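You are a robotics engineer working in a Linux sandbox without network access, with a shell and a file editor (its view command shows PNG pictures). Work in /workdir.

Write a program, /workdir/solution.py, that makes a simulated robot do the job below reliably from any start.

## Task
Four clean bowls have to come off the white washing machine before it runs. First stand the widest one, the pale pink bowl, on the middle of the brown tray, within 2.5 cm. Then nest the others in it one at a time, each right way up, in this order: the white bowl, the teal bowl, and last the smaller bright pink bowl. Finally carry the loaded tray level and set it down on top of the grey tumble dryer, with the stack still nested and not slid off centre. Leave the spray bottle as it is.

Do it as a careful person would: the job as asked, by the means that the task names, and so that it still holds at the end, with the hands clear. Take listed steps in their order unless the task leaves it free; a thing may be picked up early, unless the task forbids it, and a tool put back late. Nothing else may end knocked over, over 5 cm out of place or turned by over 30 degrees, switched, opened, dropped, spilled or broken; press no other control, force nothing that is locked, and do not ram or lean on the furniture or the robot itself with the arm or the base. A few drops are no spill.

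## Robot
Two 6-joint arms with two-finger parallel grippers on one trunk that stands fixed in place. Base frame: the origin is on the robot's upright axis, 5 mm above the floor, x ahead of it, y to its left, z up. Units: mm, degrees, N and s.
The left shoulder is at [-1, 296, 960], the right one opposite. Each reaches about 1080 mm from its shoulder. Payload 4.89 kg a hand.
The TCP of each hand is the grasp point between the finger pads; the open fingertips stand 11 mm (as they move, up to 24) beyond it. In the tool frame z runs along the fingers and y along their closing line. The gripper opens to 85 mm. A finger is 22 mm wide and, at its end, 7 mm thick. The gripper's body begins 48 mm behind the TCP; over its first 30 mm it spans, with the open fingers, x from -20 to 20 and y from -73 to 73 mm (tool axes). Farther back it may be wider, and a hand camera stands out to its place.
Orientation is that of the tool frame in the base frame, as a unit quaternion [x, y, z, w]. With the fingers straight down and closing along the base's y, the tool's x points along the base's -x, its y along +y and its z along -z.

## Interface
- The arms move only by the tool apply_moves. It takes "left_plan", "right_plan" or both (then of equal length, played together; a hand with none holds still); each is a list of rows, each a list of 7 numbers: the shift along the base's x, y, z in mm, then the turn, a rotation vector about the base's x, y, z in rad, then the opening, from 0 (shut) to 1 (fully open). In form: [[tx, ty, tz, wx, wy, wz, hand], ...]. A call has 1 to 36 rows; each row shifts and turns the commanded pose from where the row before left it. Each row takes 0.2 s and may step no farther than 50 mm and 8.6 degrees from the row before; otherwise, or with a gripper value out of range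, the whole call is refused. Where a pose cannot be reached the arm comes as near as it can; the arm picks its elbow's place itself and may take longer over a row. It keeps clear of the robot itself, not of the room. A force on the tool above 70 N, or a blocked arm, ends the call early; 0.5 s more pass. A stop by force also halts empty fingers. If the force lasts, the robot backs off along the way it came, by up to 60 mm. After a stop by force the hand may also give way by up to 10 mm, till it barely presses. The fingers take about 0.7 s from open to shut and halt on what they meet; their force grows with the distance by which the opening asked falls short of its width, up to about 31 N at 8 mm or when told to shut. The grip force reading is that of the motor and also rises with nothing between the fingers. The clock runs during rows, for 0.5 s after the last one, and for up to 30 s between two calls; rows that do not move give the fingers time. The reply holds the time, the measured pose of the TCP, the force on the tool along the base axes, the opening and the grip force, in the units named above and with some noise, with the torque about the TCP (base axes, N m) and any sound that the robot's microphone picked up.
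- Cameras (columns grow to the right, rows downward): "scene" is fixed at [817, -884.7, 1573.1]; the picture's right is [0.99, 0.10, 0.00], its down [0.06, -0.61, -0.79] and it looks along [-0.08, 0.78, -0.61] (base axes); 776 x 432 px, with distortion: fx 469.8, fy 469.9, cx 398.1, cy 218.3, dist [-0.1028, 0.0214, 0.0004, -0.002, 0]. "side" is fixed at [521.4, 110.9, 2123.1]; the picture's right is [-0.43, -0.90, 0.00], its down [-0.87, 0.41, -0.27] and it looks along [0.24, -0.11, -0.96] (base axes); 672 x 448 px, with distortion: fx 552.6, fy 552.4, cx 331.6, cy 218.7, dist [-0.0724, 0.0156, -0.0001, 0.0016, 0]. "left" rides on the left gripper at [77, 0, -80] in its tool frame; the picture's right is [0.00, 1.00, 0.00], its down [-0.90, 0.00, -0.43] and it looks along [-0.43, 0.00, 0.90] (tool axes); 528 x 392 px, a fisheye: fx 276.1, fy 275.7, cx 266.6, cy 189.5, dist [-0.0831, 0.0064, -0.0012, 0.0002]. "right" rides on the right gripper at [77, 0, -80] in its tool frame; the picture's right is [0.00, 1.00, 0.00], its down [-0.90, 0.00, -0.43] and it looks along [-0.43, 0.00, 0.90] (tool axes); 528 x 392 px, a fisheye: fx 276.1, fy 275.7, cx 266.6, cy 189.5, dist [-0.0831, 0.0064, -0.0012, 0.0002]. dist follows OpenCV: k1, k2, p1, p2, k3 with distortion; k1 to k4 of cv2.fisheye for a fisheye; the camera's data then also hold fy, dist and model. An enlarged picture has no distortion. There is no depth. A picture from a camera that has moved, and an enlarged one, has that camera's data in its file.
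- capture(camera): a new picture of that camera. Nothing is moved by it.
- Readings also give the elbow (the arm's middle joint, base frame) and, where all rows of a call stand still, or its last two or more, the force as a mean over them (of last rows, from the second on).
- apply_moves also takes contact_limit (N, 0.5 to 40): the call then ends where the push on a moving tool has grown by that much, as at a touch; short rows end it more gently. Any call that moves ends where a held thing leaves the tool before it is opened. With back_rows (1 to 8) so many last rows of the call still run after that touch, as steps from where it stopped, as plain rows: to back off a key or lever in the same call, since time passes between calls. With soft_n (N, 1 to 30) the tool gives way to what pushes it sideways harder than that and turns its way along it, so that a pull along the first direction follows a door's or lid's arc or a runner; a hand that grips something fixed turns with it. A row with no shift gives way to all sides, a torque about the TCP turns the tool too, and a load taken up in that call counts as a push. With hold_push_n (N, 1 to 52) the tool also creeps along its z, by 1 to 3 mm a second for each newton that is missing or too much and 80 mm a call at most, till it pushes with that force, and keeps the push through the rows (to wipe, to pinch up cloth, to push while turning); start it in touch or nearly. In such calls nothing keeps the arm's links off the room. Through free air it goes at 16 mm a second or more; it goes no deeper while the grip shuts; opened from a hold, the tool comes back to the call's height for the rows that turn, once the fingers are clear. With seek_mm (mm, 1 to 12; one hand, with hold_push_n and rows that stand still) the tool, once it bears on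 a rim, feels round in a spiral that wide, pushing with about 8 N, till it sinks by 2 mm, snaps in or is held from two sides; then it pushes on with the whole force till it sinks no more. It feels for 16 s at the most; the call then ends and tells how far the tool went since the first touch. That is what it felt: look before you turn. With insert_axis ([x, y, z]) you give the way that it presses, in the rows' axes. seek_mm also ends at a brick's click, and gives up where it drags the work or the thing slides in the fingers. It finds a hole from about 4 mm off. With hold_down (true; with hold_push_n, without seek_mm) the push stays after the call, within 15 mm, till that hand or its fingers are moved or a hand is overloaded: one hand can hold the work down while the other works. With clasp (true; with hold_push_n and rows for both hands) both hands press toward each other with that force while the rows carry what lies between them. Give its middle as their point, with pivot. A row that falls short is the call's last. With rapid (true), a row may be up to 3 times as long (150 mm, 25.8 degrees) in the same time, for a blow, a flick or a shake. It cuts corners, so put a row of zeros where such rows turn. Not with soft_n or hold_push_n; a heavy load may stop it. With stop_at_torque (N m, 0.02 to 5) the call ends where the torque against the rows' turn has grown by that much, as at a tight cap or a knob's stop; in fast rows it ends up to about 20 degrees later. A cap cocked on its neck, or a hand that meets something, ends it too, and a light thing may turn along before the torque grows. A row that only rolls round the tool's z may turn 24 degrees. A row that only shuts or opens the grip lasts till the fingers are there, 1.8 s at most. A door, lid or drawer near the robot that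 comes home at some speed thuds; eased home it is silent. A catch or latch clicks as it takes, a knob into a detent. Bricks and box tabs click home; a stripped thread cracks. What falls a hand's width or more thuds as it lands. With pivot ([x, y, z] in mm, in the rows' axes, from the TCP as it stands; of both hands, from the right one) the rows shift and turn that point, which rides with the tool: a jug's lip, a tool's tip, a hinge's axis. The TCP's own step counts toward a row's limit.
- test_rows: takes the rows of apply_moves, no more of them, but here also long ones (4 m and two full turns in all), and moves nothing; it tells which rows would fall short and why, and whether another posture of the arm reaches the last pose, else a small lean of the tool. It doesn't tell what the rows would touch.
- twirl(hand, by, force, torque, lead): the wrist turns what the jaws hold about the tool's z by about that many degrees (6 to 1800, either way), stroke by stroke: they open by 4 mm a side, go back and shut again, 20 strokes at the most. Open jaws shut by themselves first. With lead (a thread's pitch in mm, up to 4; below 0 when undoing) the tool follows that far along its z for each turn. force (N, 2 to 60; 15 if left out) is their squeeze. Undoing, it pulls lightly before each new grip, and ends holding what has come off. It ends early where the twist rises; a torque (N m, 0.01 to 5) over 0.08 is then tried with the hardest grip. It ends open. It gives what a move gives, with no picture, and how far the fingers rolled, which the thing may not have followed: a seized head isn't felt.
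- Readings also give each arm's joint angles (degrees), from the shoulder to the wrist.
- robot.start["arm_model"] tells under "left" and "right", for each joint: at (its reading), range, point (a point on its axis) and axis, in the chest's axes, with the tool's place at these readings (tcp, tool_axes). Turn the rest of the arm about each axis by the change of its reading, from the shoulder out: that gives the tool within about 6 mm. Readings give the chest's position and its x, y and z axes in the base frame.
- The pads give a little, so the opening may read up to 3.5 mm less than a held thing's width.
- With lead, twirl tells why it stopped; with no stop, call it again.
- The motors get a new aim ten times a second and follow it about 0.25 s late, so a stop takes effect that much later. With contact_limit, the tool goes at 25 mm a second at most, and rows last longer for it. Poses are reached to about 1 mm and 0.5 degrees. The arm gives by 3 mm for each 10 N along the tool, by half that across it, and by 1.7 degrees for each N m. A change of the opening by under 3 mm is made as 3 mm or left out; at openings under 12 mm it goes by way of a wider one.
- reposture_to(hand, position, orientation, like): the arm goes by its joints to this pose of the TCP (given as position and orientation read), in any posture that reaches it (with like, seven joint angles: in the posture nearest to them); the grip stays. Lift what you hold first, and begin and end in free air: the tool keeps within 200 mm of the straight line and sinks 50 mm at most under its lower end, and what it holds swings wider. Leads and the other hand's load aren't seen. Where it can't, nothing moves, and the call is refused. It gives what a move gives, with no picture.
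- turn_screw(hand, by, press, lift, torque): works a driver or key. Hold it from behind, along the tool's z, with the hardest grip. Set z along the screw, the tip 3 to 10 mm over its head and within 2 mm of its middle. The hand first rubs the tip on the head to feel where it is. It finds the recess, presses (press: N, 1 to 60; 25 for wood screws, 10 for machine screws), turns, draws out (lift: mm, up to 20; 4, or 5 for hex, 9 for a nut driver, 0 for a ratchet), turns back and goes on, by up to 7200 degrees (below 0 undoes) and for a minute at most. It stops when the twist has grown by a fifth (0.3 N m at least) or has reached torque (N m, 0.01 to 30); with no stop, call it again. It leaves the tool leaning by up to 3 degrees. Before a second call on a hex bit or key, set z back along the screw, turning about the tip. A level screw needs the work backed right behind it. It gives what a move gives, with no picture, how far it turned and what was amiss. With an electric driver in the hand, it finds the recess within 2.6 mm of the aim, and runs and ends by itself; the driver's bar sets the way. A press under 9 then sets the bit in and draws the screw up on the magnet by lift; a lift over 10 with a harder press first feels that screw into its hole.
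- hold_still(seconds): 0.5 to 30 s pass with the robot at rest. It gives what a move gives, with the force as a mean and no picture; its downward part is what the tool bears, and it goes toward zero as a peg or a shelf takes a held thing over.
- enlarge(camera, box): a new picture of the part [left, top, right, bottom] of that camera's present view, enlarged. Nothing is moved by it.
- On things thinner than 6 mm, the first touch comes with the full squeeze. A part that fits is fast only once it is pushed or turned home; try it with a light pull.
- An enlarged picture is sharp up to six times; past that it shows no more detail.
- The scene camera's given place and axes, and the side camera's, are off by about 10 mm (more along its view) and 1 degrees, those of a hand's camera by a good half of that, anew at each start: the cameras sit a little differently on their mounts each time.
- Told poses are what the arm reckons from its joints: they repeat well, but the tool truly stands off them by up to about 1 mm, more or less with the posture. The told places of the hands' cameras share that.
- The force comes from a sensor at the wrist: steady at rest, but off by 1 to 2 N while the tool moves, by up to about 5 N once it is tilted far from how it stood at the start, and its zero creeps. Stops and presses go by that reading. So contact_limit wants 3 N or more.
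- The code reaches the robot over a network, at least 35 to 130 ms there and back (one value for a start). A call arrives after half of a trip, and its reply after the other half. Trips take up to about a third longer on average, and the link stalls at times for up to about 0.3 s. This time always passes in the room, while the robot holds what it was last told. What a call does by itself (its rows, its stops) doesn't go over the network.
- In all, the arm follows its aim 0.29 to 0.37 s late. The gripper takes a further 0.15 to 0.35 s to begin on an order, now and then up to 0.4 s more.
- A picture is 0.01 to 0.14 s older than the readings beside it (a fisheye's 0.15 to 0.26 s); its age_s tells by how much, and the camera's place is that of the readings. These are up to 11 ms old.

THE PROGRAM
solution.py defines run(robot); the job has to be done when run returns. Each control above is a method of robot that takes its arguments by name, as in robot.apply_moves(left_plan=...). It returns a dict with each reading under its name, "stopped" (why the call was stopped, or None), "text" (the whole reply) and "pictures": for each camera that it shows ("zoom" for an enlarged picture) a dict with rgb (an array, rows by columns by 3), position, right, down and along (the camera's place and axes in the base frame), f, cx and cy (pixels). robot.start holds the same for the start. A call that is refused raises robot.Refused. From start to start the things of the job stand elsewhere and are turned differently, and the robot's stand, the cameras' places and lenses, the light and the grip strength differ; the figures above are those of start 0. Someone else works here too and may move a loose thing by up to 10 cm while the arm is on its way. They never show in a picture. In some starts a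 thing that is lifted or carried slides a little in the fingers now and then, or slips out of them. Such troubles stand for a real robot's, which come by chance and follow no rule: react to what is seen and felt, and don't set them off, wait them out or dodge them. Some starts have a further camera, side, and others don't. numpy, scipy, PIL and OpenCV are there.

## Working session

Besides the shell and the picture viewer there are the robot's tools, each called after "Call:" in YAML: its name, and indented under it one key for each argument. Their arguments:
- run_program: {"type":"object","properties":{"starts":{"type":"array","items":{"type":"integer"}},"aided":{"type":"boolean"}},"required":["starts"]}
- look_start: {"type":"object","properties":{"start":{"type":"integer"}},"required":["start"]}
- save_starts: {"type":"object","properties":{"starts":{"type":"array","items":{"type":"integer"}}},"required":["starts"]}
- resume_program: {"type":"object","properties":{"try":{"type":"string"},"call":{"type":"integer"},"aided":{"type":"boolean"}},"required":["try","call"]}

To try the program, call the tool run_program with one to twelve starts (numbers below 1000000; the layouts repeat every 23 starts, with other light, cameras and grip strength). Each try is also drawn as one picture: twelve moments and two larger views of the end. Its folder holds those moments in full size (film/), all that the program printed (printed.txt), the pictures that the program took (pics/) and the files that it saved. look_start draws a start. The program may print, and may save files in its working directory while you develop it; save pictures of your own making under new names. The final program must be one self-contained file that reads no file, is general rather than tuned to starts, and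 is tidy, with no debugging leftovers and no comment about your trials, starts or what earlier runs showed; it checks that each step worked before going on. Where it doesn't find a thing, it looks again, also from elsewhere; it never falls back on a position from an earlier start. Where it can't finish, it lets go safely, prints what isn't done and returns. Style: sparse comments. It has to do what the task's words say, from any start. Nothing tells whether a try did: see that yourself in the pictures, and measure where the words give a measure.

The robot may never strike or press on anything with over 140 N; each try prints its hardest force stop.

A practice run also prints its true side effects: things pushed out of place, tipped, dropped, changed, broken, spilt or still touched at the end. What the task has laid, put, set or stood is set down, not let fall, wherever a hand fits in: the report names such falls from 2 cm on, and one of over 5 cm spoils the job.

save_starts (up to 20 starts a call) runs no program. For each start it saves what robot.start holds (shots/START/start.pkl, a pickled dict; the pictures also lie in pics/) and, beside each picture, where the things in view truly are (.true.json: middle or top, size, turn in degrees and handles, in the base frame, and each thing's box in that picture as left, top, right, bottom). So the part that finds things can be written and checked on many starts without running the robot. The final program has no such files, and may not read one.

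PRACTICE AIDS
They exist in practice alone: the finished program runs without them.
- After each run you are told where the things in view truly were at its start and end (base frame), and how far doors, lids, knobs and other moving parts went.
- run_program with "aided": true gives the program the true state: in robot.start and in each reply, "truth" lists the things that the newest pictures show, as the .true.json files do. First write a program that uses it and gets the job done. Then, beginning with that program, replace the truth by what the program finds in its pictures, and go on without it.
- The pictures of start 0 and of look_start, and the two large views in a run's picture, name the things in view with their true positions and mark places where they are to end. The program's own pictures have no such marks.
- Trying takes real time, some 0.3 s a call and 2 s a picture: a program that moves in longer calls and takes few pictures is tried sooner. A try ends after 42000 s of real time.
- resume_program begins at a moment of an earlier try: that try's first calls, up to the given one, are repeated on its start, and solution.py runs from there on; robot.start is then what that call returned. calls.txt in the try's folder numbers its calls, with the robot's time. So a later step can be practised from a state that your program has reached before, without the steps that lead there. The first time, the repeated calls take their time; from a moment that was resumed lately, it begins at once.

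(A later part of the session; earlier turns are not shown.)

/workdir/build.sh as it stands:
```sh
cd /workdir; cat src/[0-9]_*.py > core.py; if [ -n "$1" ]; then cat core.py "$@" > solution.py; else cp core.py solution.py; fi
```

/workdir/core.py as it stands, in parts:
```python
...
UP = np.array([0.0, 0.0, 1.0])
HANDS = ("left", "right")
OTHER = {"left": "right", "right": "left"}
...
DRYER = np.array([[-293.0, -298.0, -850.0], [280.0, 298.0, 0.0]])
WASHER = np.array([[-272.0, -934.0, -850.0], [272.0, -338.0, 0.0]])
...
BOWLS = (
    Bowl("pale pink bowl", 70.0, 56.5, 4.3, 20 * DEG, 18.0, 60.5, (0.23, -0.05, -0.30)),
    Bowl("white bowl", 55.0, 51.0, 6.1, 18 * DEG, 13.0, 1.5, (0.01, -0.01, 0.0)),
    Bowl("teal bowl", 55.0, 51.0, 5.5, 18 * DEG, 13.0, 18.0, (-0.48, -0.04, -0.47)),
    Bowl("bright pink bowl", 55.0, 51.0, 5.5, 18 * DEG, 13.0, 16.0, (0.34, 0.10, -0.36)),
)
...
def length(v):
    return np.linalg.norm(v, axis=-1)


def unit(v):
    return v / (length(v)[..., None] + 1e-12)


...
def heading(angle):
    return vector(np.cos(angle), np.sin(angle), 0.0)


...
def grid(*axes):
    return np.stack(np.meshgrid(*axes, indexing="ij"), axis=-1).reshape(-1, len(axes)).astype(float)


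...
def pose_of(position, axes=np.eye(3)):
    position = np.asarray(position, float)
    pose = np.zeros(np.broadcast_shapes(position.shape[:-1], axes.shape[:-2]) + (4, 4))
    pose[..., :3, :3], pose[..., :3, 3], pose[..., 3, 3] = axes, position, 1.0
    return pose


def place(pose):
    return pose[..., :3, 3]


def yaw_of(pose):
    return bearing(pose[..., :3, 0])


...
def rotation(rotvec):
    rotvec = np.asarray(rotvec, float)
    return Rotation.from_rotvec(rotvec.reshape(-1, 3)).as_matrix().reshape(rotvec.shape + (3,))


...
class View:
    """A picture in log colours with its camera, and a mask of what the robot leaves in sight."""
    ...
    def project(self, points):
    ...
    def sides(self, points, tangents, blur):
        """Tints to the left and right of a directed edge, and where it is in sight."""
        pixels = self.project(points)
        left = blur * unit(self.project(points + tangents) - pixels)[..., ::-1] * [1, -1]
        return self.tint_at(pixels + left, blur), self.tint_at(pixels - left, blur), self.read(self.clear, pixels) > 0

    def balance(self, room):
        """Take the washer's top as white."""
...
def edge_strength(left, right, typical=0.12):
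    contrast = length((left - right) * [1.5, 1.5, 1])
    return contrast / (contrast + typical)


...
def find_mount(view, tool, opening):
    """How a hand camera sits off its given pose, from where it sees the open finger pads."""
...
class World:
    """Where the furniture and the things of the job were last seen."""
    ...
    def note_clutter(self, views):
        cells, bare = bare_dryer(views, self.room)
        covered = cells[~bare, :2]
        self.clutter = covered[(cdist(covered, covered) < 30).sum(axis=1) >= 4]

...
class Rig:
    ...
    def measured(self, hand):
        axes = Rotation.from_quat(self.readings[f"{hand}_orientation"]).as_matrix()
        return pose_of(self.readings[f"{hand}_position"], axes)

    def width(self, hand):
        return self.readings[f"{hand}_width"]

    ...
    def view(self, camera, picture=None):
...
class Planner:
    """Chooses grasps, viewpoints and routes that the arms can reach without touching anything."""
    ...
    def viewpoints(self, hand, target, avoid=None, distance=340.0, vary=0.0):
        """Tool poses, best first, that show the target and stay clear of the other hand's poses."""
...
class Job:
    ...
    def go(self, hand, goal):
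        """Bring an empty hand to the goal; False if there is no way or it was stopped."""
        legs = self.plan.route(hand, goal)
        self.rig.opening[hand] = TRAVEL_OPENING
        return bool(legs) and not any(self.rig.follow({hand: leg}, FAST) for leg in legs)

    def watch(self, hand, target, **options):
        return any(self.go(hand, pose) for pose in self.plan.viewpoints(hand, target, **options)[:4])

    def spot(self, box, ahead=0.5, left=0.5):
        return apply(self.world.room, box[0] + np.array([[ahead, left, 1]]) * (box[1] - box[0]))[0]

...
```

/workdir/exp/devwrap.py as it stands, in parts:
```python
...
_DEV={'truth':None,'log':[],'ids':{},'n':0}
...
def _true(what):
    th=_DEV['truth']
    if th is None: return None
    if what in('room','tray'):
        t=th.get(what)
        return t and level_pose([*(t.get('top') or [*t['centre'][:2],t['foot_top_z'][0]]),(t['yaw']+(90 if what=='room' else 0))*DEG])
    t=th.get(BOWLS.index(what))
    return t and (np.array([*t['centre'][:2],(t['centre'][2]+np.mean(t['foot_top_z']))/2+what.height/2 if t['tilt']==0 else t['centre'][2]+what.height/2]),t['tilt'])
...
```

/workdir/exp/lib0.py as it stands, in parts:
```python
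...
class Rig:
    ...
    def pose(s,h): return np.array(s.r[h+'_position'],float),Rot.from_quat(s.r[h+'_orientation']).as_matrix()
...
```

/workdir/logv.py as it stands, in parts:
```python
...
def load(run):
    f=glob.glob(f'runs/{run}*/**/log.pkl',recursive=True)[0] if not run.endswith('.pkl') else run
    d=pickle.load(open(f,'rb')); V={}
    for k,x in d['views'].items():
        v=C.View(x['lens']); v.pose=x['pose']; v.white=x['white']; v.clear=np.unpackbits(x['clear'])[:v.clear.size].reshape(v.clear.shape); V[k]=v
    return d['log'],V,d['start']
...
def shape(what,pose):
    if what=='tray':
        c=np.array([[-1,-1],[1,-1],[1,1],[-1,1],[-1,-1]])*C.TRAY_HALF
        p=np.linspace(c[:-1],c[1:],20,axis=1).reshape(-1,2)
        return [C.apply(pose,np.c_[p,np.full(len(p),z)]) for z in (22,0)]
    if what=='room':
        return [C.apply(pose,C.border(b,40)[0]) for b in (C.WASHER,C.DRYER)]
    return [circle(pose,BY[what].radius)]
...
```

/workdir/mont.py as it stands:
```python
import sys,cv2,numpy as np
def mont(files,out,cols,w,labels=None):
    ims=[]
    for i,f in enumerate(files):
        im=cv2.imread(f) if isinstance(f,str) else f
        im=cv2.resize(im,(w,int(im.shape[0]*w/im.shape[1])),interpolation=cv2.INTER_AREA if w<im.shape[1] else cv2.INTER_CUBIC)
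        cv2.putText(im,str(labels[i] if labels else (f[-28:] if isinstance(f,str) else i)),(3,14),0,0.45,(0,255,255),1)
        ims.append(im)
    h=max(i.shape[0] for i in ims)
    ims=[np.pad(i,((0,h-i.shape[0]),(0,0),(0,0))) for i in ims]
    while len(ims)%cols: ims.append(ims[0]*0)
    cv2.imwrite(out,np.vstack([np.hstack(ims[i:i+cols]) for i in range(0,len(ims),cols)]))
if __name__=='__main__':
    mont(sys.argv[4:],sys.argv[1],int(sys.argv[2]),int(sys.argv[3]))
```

View /workdir/tmp/v.png

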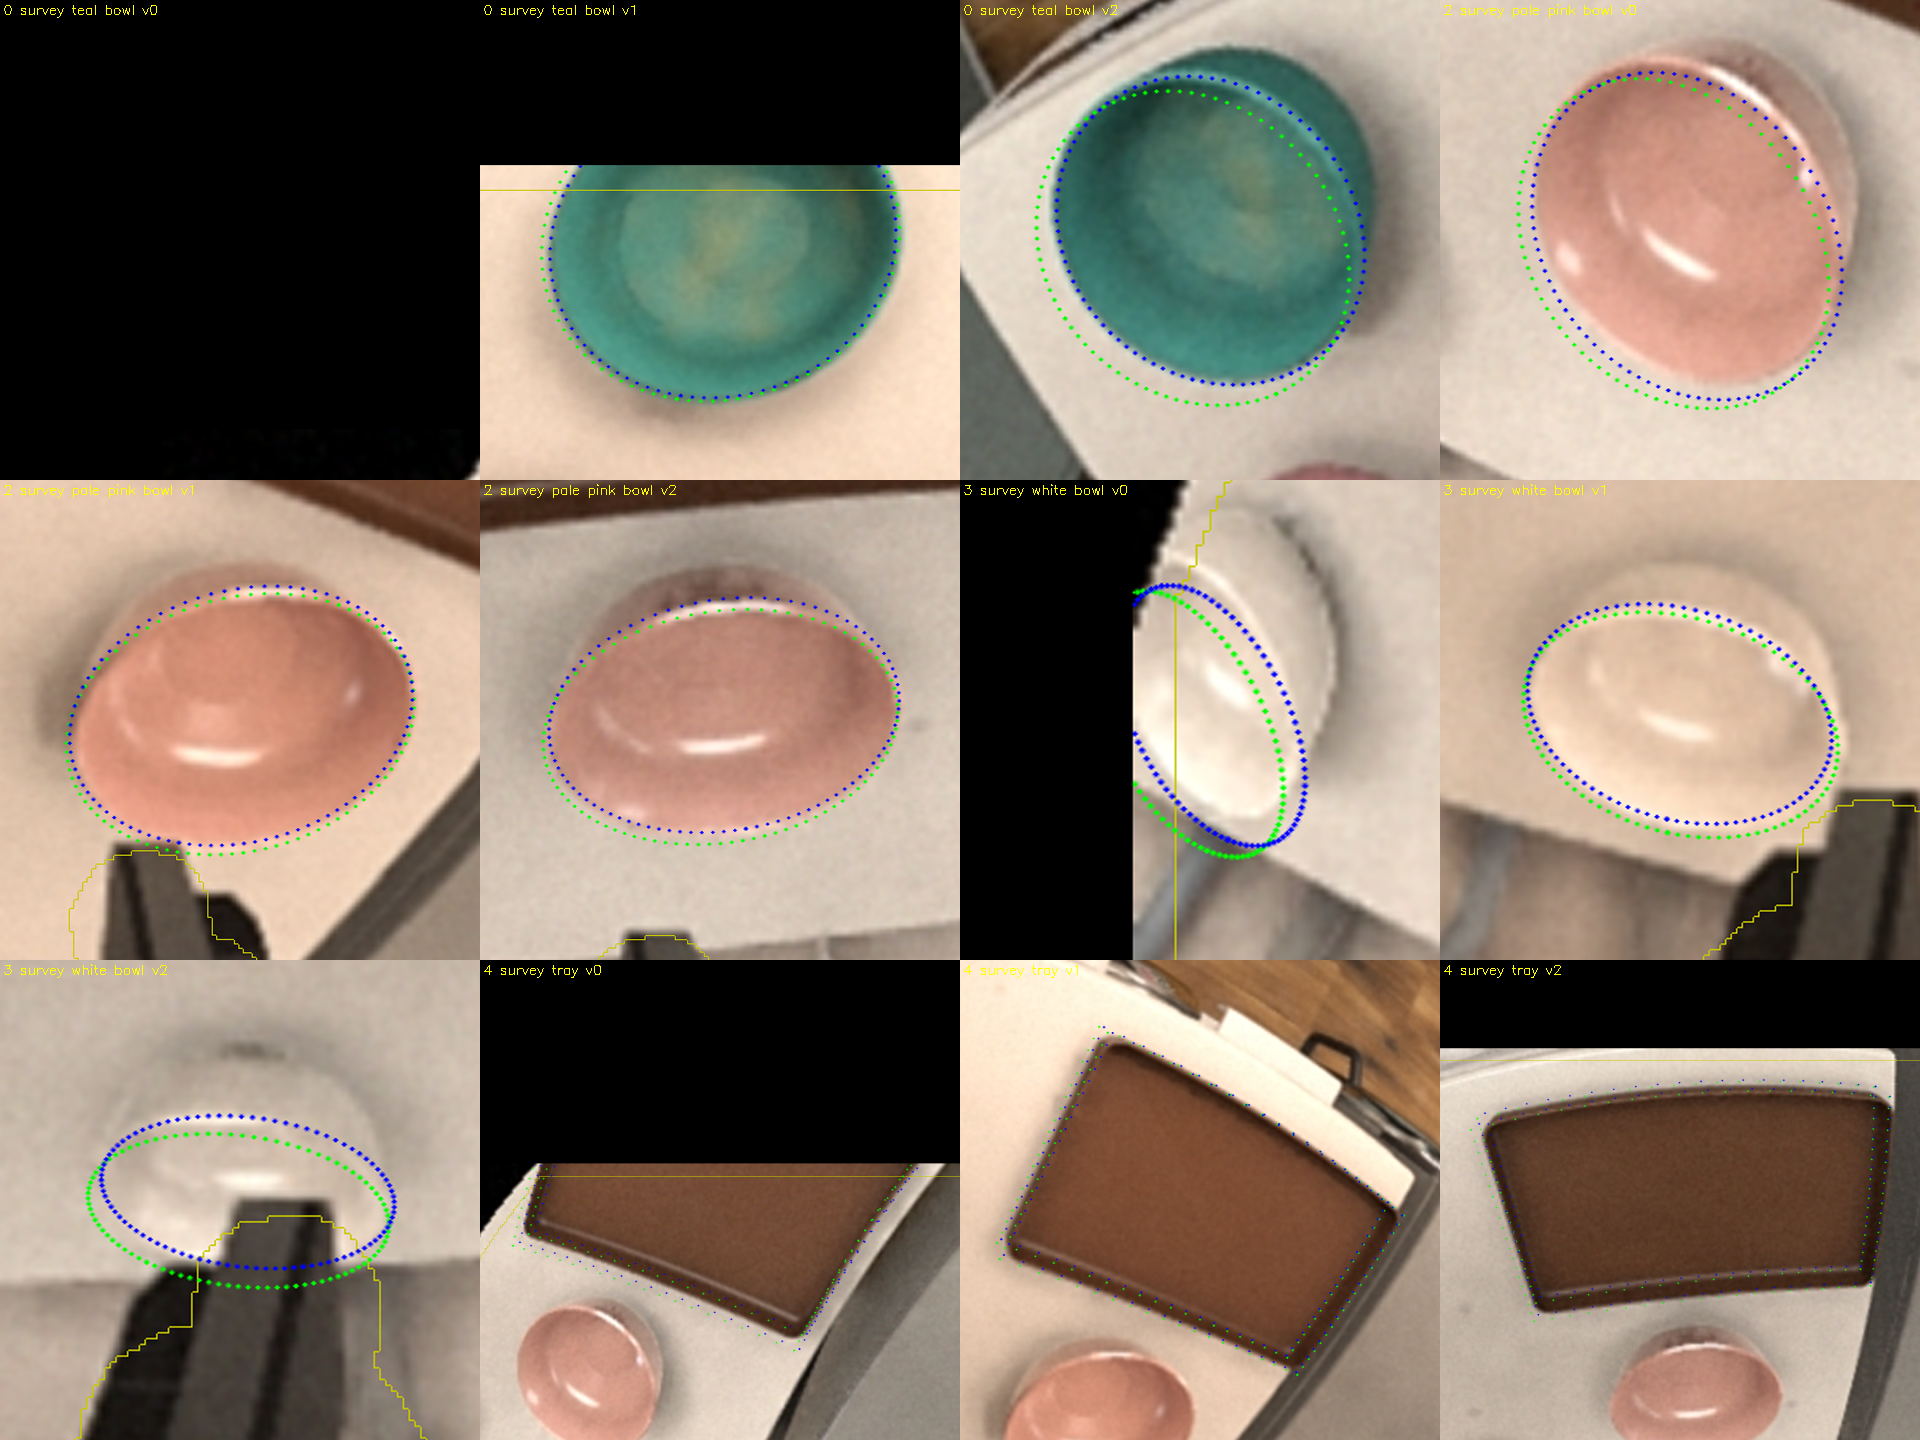

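```bash
cd /workdir && python logv.py 010 3 640 6 7 8 9 10 11
```

```text
(no output)
```

View /workdir/tmp/v.png

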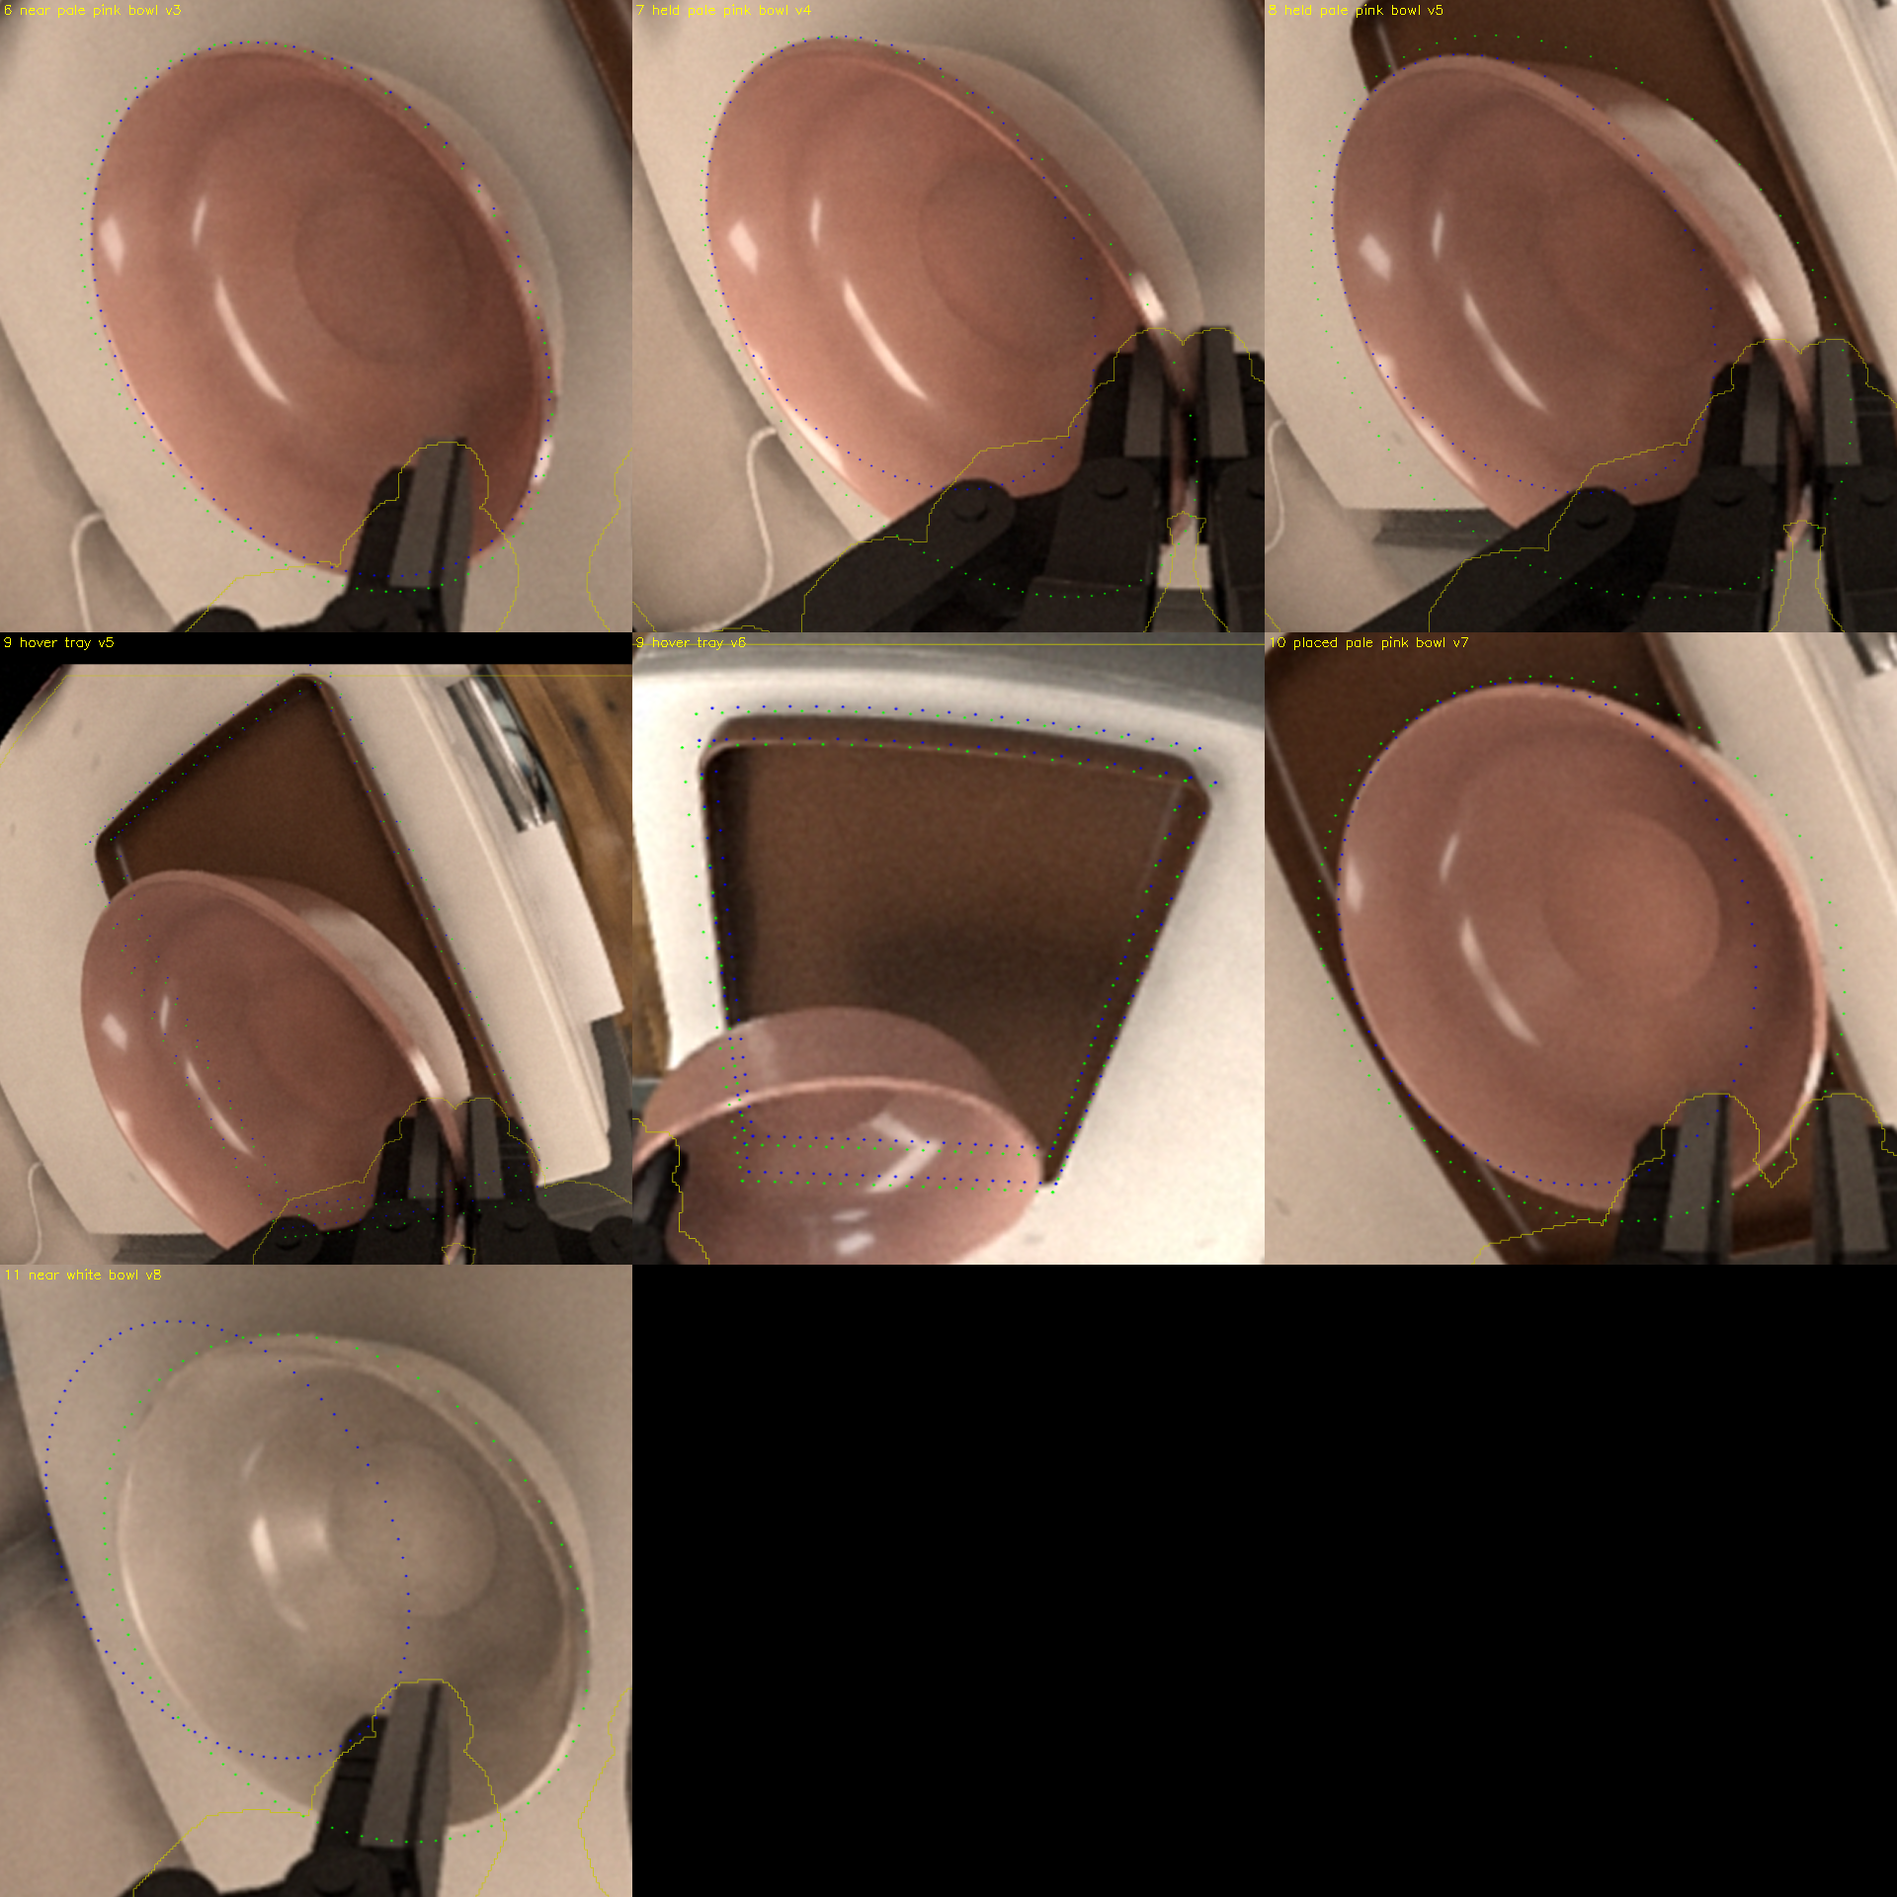

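```bash
cd /workdir && cat > exp/cal.py <<'EOF'

def oracle_world(job):
    job.world = w = World(_true('room')); job.plan = Planner(job.rig, w)
    w.tray = _true('tray')
    for b in BOWLS: w.bowls[b] = pose_of(_true(b)[0])
    return w
def _run(robot):
    job = Job(robot); rig = job.rig; pictures = robot.start['pictures']
    first = [rig.view(c, pictures[c]) for c in ('scene', *HANDS)]
    w = oracle_world(job)
    for v in first: v.balance(w.room)
    w.note_clutter(first)
    out = []
    def shot(h, tag, pic=None):
        p = pic or robot.capture(camera=h)['pictures'][h]
        v = rig.view(h, p)
        out.append(dict(hand=h, tag=tag, pic=p, tool=rig.measured(h), width=rig.width(h), clear=np.packbits(v.clear)))
        return v
    for h in HANDS: shot(h, 'start', pictures[h])
    targets = [(b.name, place(w.bowls[b]) - 20 * UP) for b in BOWLS] + [('tray', place(w.tray))]
    for h in HANDS:
        job.watch(OTHER[h], job.spot(DRYER, 0.1, 0.8) if h == 'right' else job.spot(WASHER, 0.0, -0.3), distance=500)
        for name, t in targets:
            for k, d in enumerate((230, 300, 420)):
                poses = job.plan.viewpoints(h, t, distance=d, vary=3.0)
                if k == 1:
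                    poses = poses[:60]; poses = poses[np.argsort(-poses[:, 2, 2])]
                if any(job.go(h, p) for p in poses[:4]):
                    v = shot(h, name)
                    if k == 1:
                        px = v.project(t + grid(*[(-75, 75)] * 2, (-35, 25)) * (1.8 if name == 'tray' else 1))
                        lo, hi = np.maximum(px.min(0), 0), np.minimum(px.max(0), v.clear.shape[::-1])
                        try: shot(h, 'zoom ' + name, robot.enlarge(camera=h, box=[int(x) for x in (*lo, *hi)])['pictures']['zoom'])
                        except robot.Refused as e: print(e)
    _pk.dump(dict(shots=out, truth=_DEV['truth']), open('cal.pkl', 'wb'))
EOF
sh build.sh exp/devwrap.py exp/cal.py
```

```text
(no output)
```

Call:
run_program:
  starts: [0,2]
  aided: true

```text
start 0: the program ran to its end; ended at 100 s after 74 calls; force stops 0; side effects: none; picture: runs/011_start0/film.png
truly, at the start (base frame, mm): manicure bowl middle [947.0, -95.0, 873.0], turned -99.0 degrees; stone tray middle [784.0, -62.0, 856.0], turned -95.0 degrees; rinse bowl middle [1051.0, -322.0, 871.0], turned 88.0 degrees; mixing bowl middle [699.0, -349.0, 871.0], turned -155.0 degrees; mixing bowl middle [854.0, -406.0, 871.0], turned 175.0 degrees; tumble dryer top top [981.0, 406.0, 845.0], turned -95.0 degrees; laundry liquid bottle middle [981.0, -482.0, 1389.0], turned -95.0 degrees
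truly, at the end (base frame, mm): manicure bowl middle [947.0, -95.0, 873.0], turned -99.0 degrees; stone tray middle [784.0, -62.0, 856.0], turned -95.0 degrees; rinse bowl middle [1051.0, -322.0, 871.0], turned 88.0 degrees; mixing bowl middle [699.0, -349.0, 871.0], turned -155.0 degrees; mixing bowl middle [854.0, -406.0, 871.0], turned 175.0 degrees; tumble dryer top top [981.0, 406.0, 845.0], turned -95.0 degrees; tumble dryer start button middle [669.0, 178.0, 756.0], slid to -0.0 (shut 0.0, open 2.0); washing machine soap drawer middle [754.0, -30.0, 765.0], slid to 0.0 (shut 0.0, open 200.0); tumble dryer power button middle [678.0, 283.0, 756.0], slid to -0.0 (shut 0.0, open 2.0); washing machine program dial middle [647.0, -201.0, 772.0], turned to -0.0 degrees (shut 0.0, open 315.0)
truly, parts that move: washing machine soap drawer slides from 0 (shut) to 200 (open) mm: 0 at the start, 0 to 0 on the way, 0 at the end; washing machine program dial turns from 0 (shut) to 315 (open) degrees: -0 at the start, -0 to -0 on the way, -0 at the end; washing machine power button slides from 0 (shut) to 2 (open) mm: -0 at the start, -0 to -0 on the way, -0 at the end; washing machine start button slides from 0 (shut) to 2 (open) mm: -0 at the start, -0 to -0 on the way, -0 at the end; tumble dryer program dial turns from 0 (shut) to 315 (open) degrees: -0 at the start, -0 to -0 on the way, -0 at the end; tumble dryer start button slides from 0 (shut) to 2 (open) mm: -0 at the start, -0 to -0 on the way, -0 at the end; tumble dryer power button slides from 0 (shut) to 2 (open) mm: -0 at the start, -0 to -0 on the way, -0 at the end

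start 2: the program ran to its end; ended at 101 s after 72 calls; force stops 0; side effects: none; picture: runs/011_start2/film.png
truly, at the start (base frame, mm): manicure bowl middle [1035.0, -65.0, 870.0], turned -150.0 degrees; stone tray middle [754.0, -78.0, 852.0], turned 25.0 degrees; rinse bowl middle [1018.0, -272.0, 867.0], turned 112.0 degrees; mixing bowl middle [694.0, -332.0, 867.0], turned 178.0 degrees; mixing bowl middle [847.0, -370.0, 867.0], turned -65.0 degrees; tumble dryer top top [914.0, 451.0, 841.0], turned -92.0 degrees; washing machine program dial middle [615.0, -175.0, 768.0], turned to -0.0 degrees (shut 0.0, open 315.0)
truly, at the end (base frame, mm): manicure bowl middle [1035.0, -65.0, 870.0], turned -150.0 degrees; stone tray middle [754.0, -78.0, 852.0], turned 25.0 degrees; rinse bowl middle [1018.0, -272.0, 867.0], turned 112.0 degrees; mixing bowl middle [694.0, -332.0, 867.0], turned 178.0 degrees; mixing bowl middle [847.0, -370.0, 867.0], turned -65.0 degrees; tumble dryer top top [914.0, 451.0, 841.0], turned -92.0 degrees; tumble dryer start button middle [615.0, 205.0, 752.0], slid to -0.0 (shut 0.0, open 2.0); washing machine soap drawer middle [712.0, 3.0, 761.0], slid to 0.0 (shut 0.0, open 200.0); tumble dryer power button middle [618.0, 310.0, 752.0], slid to -0.0 (shut 0.0, open 2.0); washing machine program dial middle [615.0, -175.0, 768.0], turned to -0.0 degrees (shut 0.0, open 315.0)
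truly, parts that move: washing machine program dial turns from 0 (shut) to 315 (open) degrees: -0 at the start, -0 to -0 on the way, -0 at the end; washing machine soap drawer slides from 0 (shut) to 200 (open) mm: 0 at the start, 0 to 0 on the way, 0 at the end; washing machine power button slides from 0 (shut) to 2 (open) mm: -0 at the start, -0 to -0 on the way, -0 at the end; washing machine start button slides from 0 (shut) to 2 (open) mm: -0 at the start, -0 to -0 on the way, -0 at the end; tumble dryer start button slides from 0 (shut) to 2 (open) mm: -0 at the start, -0 to -0 on the way, -0 at the end; tumble dryer power button slides from 0 (shut) to 2 (open) mm: -0 at the start, -0 to -0 on the way, -0 at the end
```

```bash
cd /workdir && cat > tmp/c1.py <<'EOF'
import pickle,sys,numpy as np,cv2
sys.path.insert(0,'.')
from mont import mont
ims=[];lab=[]
for r in ('011_start0','011_start2'):
    d=pickle.load(open(f'runs/{r}/cal.pkl','rb'))
    for s in d['shots']:
        if s['tag'].startswith('zoom'):
            ims.append(np.ascontiguousarray(s['pic']['rgb'][...,::-1])); lab.append(s['hand']+s['tag'])
            if len(ims)<3: print({k:v for k,v in s['pic'].items() if k!='rgb'},s['pic']['rgb'].shape)
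mont(ims,'tmp/v.png',5,390,lab)
EOF
python tmp/c1.py
```

```text
{'position': array([ 671.9,  -95.5, 1003.3]), 'right': array([ 1.1e-03,  1.0e+00, -2.0e-04]), 'down': array([0.2377, 0.    , 0.9713]), 'along': array([ 0.9713, -0.0012, -0.2377]), 'f': 723.8, 'cx': 262.5, 'cy': 440.7, 'age_s': 0.217} (528, 528, 3)
{'position': array([ 753.4, -150.8, 1028.8]), 'right': array([ 0.4999,  0.8661, -0.0035]), 'down': array([ 0.2038, -0.1137,  0.9724]), 'along': array([ 0.8418, -0.4868, -0.2334]), 'f': 866.5, 'cx': 281.3, 'cy': 487.8, 'age_s': 0.224} (528, 528, 3)
```

View /workdir/tmp/v.png

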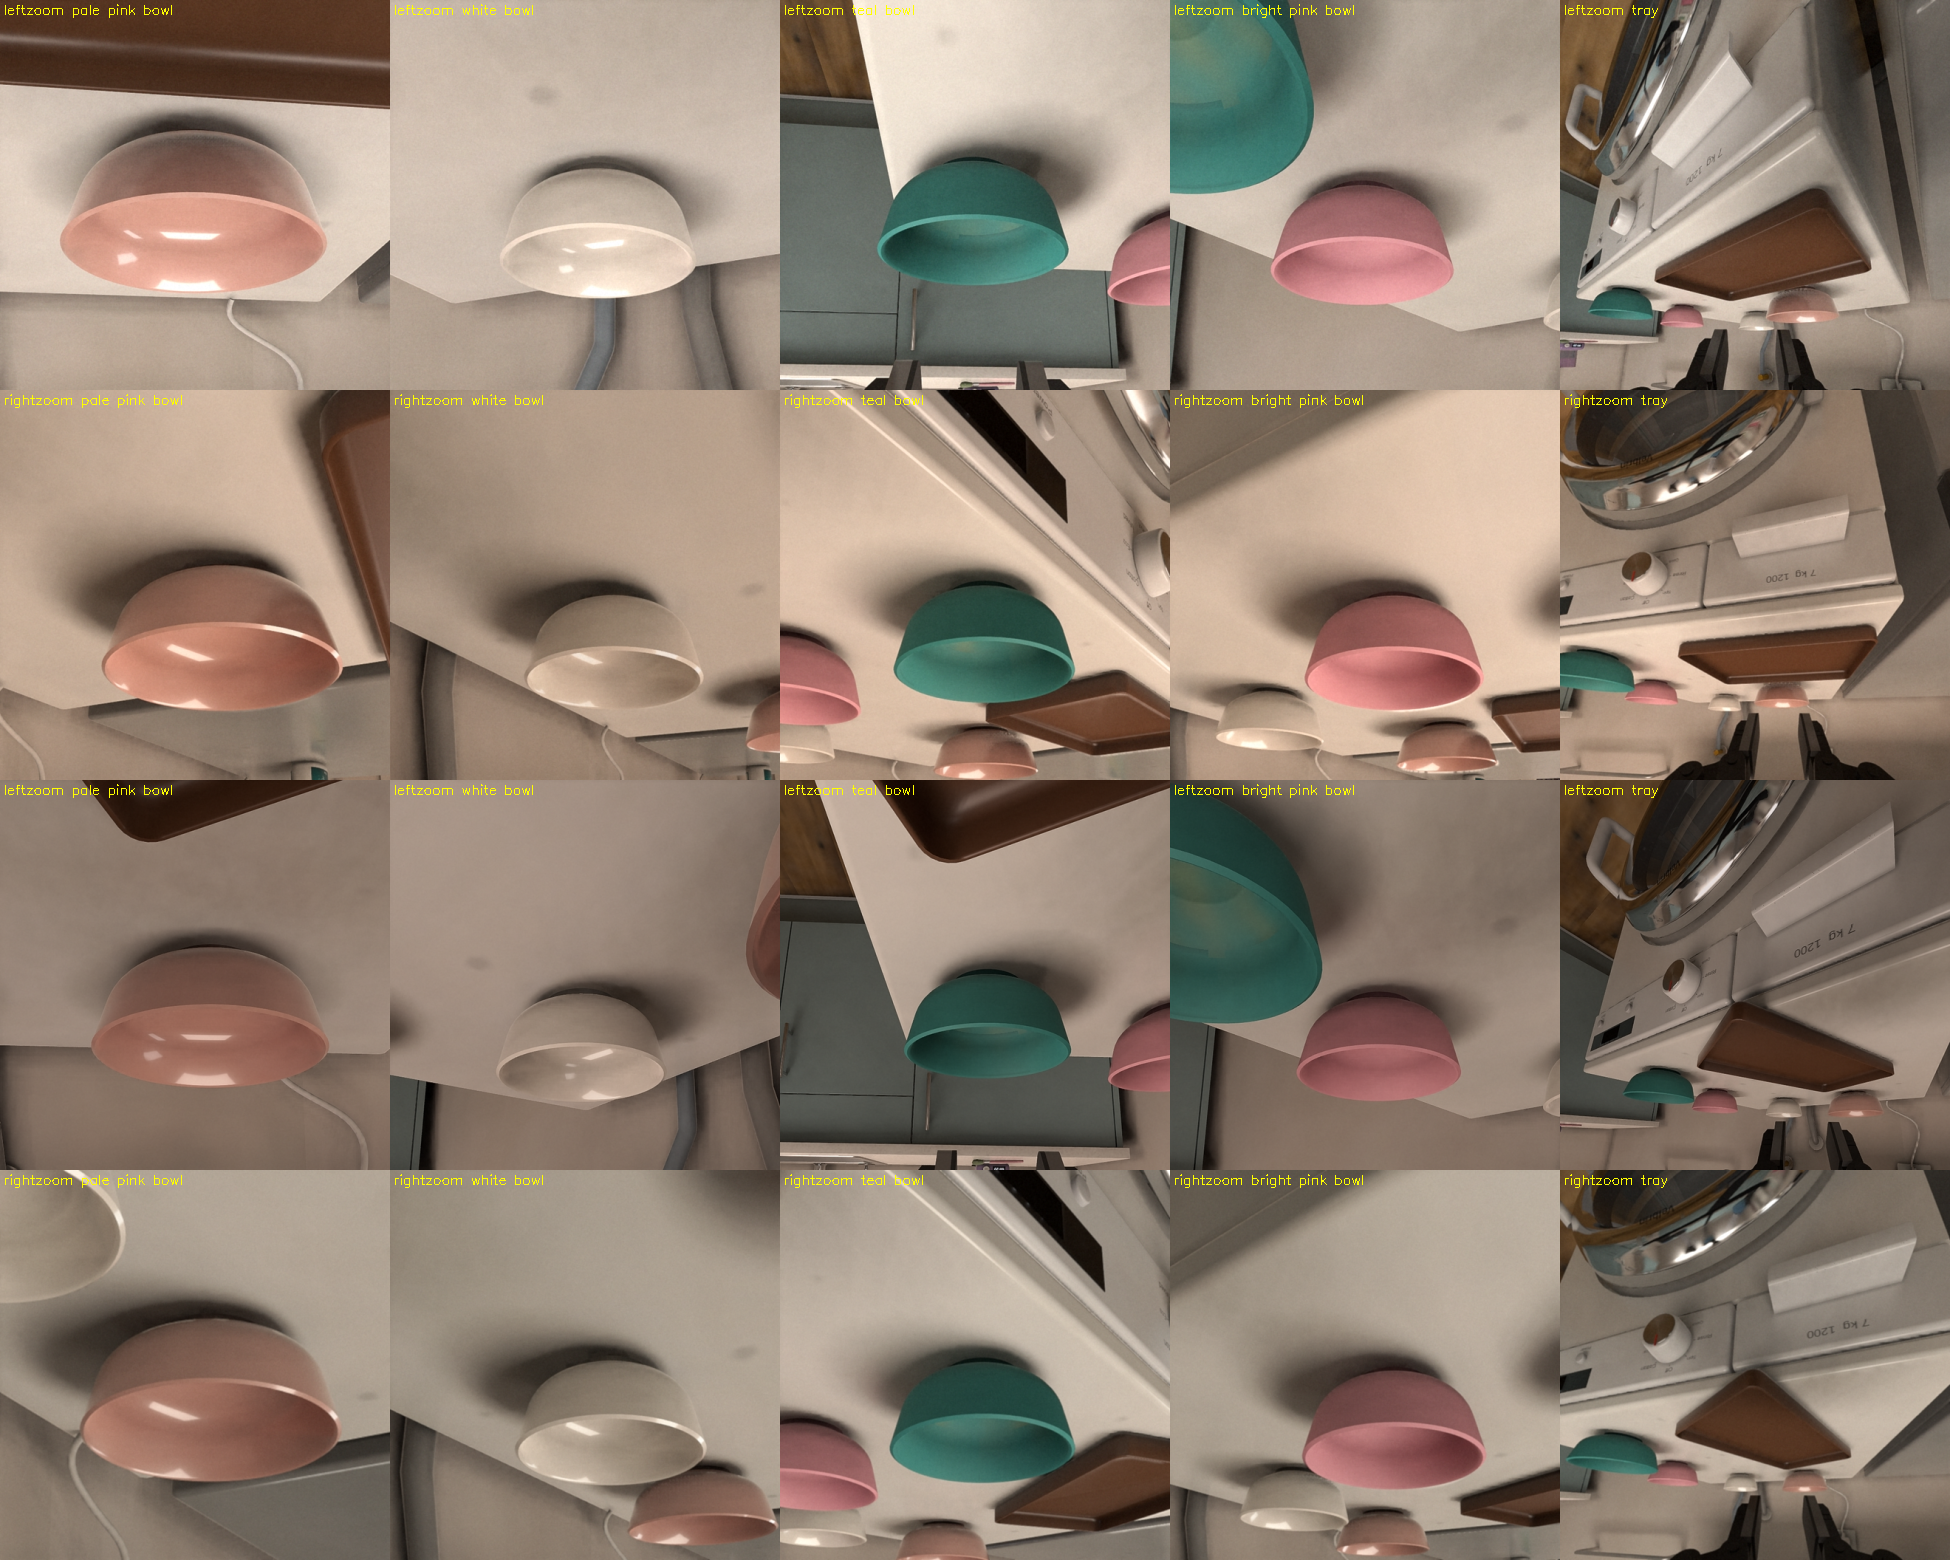

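```bash
cd /workdir && cat > calib.py <<'EOF'
import pickle,sys,numpy as np,cv2,itertools
import core as C
from scipy.optimize import least_squares
np.set_printoptions(precision=2,suppress=True,linewidth=170)
def rays(p,px):
    K=np.array([[p['f'],0,p['cx']],[0,p.get('fy',p['f']),p['cy']],[0,0,1]]); px=px.reshape(-1,1,2).astype(float)
    if p.get('model')=='fisheye': u=cv2.fisheye.undistortPoints(px,K,np.array(p['dist'],float))
    else: u=cv2.undistortPoints(px,K,np.array(p.get('dist',[0]*5),float))
    return C.unit(np.c_[u[:,0],np.ones(len(u))])
def cam(p): return C.pose_of(p['position'],np.column_stack([p['right'],p['down'],p['along']]))
def mount(x): return C.pose_of(x[:3],C.rotation(x[3:6]*C.DEG))
def solve(shots,extra=False):
    sift=cv2.SIFT_create(1500,contrastThreshold=0.015,enable_precise_upscale=True); F=[]
    for s in shots:
        g=cv2.cvtColor(s['pic']['rgb'],cv2.COLOR_RGB2GRAY); m=cv2.erode(np.unpackbits(s['clear'])[:g.size].reshape(g.shape),np.ones((15,15),np.uint8))
        k,d=sift.detectAndCompute(g,m)
        F.append((np.array([x.pt for x in k]),d) if d is not None and len(k)>5 else None)
    bf=cv2.BFMatcher(); M=[]
    for i,j in itertools.combinations(range(len(shots)),2):
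        if F[i] is None or F[j] is None: continue
        A,B=cam(shots[i]['pic']),cam(shots[j]['pic'])
        if C.length(A[:3,3]-B[:3,3])<40: continue
        m=[a for a,b in bf.knnMatch(F[i][1],F[j][1],k=2) if a.distance<0.72*b.distance]
        if len(m)<5: continue
        ra=rays(shots[i]['pic'],F[i][0][[x.queryIdx for x in m]]); rb=rays(shots[j]['pic'],F[j][0][[x.trainIdx for x in m]])
        M+=[(i,j,*a,*b) for a,b in zip(ra,rb)]
    M=np.array(M); I,J=M[:,0].astype(int),M[:,1].astype(int); T=np.array([cam(s['pic']) for s in shots]); H=np.array([s['hand']=='right' for s in shots]).astype(int)
    def res(x,keep):
        P=T@np.array([mount(x[:6]),mount(x[6:12])])[H]
        a=np.einsum('nij,nj->ni',P[I,:3,:3],M[:,2:5]); b=np.einsum('nij,nj->ni',P[J,:3,:3],M[:,5:]); t=C.unit(P[J,:3,3]-P[I,:3,3])
        e=(np.cross(a,b)*t).sum(1)/np.sqrt(C.length(np.cross(a,t))**2+C.length(np.cross(b,t))**2)*280
        return e[keep]
    x=np.zeros(12); al=np.ones(len(M),bool)
    for lim in (12,5,2,1,0.8):
        keep=abs(res(x,al))<lim; r=least_squares(res,x,args=(keep,),loss='cauchy',f_scale=lim/4); x=r.x
    sd=np.sqrt(np.diag(np.linalg.inv(r.jac.T@r.jac)))*r.fun.std()
    print(len(M),keep.sum(),'rms',r.fun.std(),'sd',sd)
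    return {'left':x[:6],'right':x[6:]}
if __name__=='__main__':
    for r in sys.argv[1:]:
        d=pickle.load(open(f'runs/{r}/cal.pkl','rb'))
        x=solve([s for s in d['shots'] if not s['tag'].startswith('zoom')]); print(x)
        pickle.dump(x,open(f'runs/{r}/mounts.pkl','wb'))
        for s in d['shots'][:2]:
            m,q=C.find_mount(C.View(s['pic']),s['tool'],s['width']); print(s['hand'],m[:3,3],C.yaw_of(m)/C.DEG,q)
EOF
python calib.py 011_start0 011_start2
```

```text
11370 3051 rms 0.34043250551937504 sd [0.26 0.38 0.27 0.02 0.02 0.02 0.24 0.38 0.29 0.02 0.02 0.01]
{'left': array([ 3.49,  1.54,  1.89, -0.3 , -0.14, -0.34]), 'right': array([-0.53, -1.35, -0.91,  0.05, -0.36, -0.18])}
left [3.45 2.1  3.59] 0.5599652704822086 0.620093042446092
right [-2.31 -1.68  2.52] -0.23701226857032706 0.6483103896809734
9423 2649 rms 0.33865038761152155 sd [0.14 0.4  0.25 0.02 0.02 0.02 0.32 0.39 0.29 0.02 0.02 0.01]
{'left': array([ -8.06,  -2.65, -22.57,   0.11,   0.14,  -0.63]), 'right': array([-3.32,  1.2 ,  8.66,  0.42,  0.24, -0.19])}
left [ -9.48  -3.88 -21.1 ] -1.6749557224368574 0.6124308696732297
right [-3.79 -1.95  9.83] -0.0391864224831193 0.6106833673251286
```

```bash
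cd /workdir && cat > tmp/c2.py <<'EOF'
# average radial/height edge-response map for each bowl: where are the rings?
import pickle,sys,numpy as np,cv2
sys.path.insert(0,'.')
import core as C, calib
from mont import mont
S=[]
for r in ('011_start0','011_start2'):
    d=pickle.load(open(f'runs/{r}/cal.pkl','rb')); m=pickle.load(open(f'runs/{r}/mounts.pkl','rb'))
    for s in d['shots']:
        v=C.View(s['pic']); v.pose=v.pose@calib.mount(m[s['hand']]); v.clear=np.unpackbits(s['clear'])[:v.clear.size].reshape(v.clear.shape); v.tag=s['tag']; v.truth=d['truth']; v.run=r
        S.append(v)
if __name__=='__main__':
  ims=[];lab=[]
  a=np.linspace(0,2*np.pi,120,endpoint=False); out=C.heading(a); tan=C.heading(a+np.pi/2)
  for run in ('011_start0','011_start2'):
   for i,b in enumerate(C.BOWLS):
    rs=np.arange(b.radius-12,b.radius+4,0.2); zs=np.arange(b.height+4,b.height-12,-0.2); G=C.grid(zs,rs)
    tot=0
    for v in S:
        if v.tag.endswith(b.name) and v.run==run:
            c=np.array([*v.truth[i]['centre'][:2],v.truth['room']['top'][2]])
            P=c+G[:,1,None,None]*out+G[:,0,None,None]*C.UP
            l,r_,seen=v.sides(P,tan,1)
            tot=tot+(C.edge_strength(l,r_,0.1)*seen).mean(-1)
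    k=tot.argmax(); print(b.name,G[k],v.truth[i])
    im=tot.reshape(len(zs),len(rs)); im=(255*(im-im.min())/np.ptp(im)).astype(np.uint8); ims.append(cv2.applyColorMap(im,cv2.COLORMAP_JET)); lab.append(b.name)
  mont(ims,'tmp/v.png',4,320,lab)
EOF
python tmp/c2.py
```

```text
pale pink bowl [55.5 68.6] {'name': 'manicure bowl', 'centre': [1035.0, -65.0, 870.0], 'size': [140.0, 136.0, 56.0], 'yaw': -150.0, 'tilt': 0, 'foot_top_z': [841.0, 898.0]}
white bowl [51.2 53.4] {'name': 'rinse bowl', 'centre': [1018.0, -272.0, 867.0], 'size': [110.0, 107.0, 51.0], 'yaw': 112.0, 'tilt': 0, 'foot_top_z': [841.0, 893.0]}
teal bowl [49.4 55.2] {'name': 'mixing bowl', 'centre': [694.0, -332.0, 867.0], 'size': [110.0, 107.0, 51.0], 'yaw': 178.0, 'tilt': 0, 'foot_top_z': [841.0, 893.0]}
bright pink bowl [49.4 55.6] {'name': 'mixing bowl', 'centre': [847.0, -370.0, 867.0], 'size': [110.0, 107.0, 51.0], 'yaw': -65.0, 'tilt': 0, 'foot_top_z': [841.0, 893.0]}
pale pink bowl [56.7 69.8] {'name': 'manicure bowl', 'centre': [1035.0, -65.0, 870.0], 'size': [140.0, 136.0, 56.0], 'yaw': -150.0, 'tilt': 0, 'foot_top_z': [841.0, 898.0]}
white bowl [53.8 53.2] {'name': 'rinse bowl', 'centre': [1018.0, -272.0, 867.0], 'size': [110.0, 107.0, 51.0], 'yaw': 112.0, 'tilt': 0, 'foot_top_z': [841.0, 893.0]}
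teal bowl [51.8 54.6] {'name': 'mixing bowl', 'centre': [694.0, -332.0, 867.0], 'size': [110.0, 107.0, 51.0], 'yaw': 178.0, 'tilt': 0, 'foot_top_z': [841.0, 893.0]}
bright pink bowl [52.  55.2] {'name': 'mixing bowl', 'centre': [847.0, -370.0, 867.0], 'size': [110.0, 107.0, 51.0], 'yaw': -65.0, 'tilt': 0, 'foot_top_z': [841.0, 893.0]}
```

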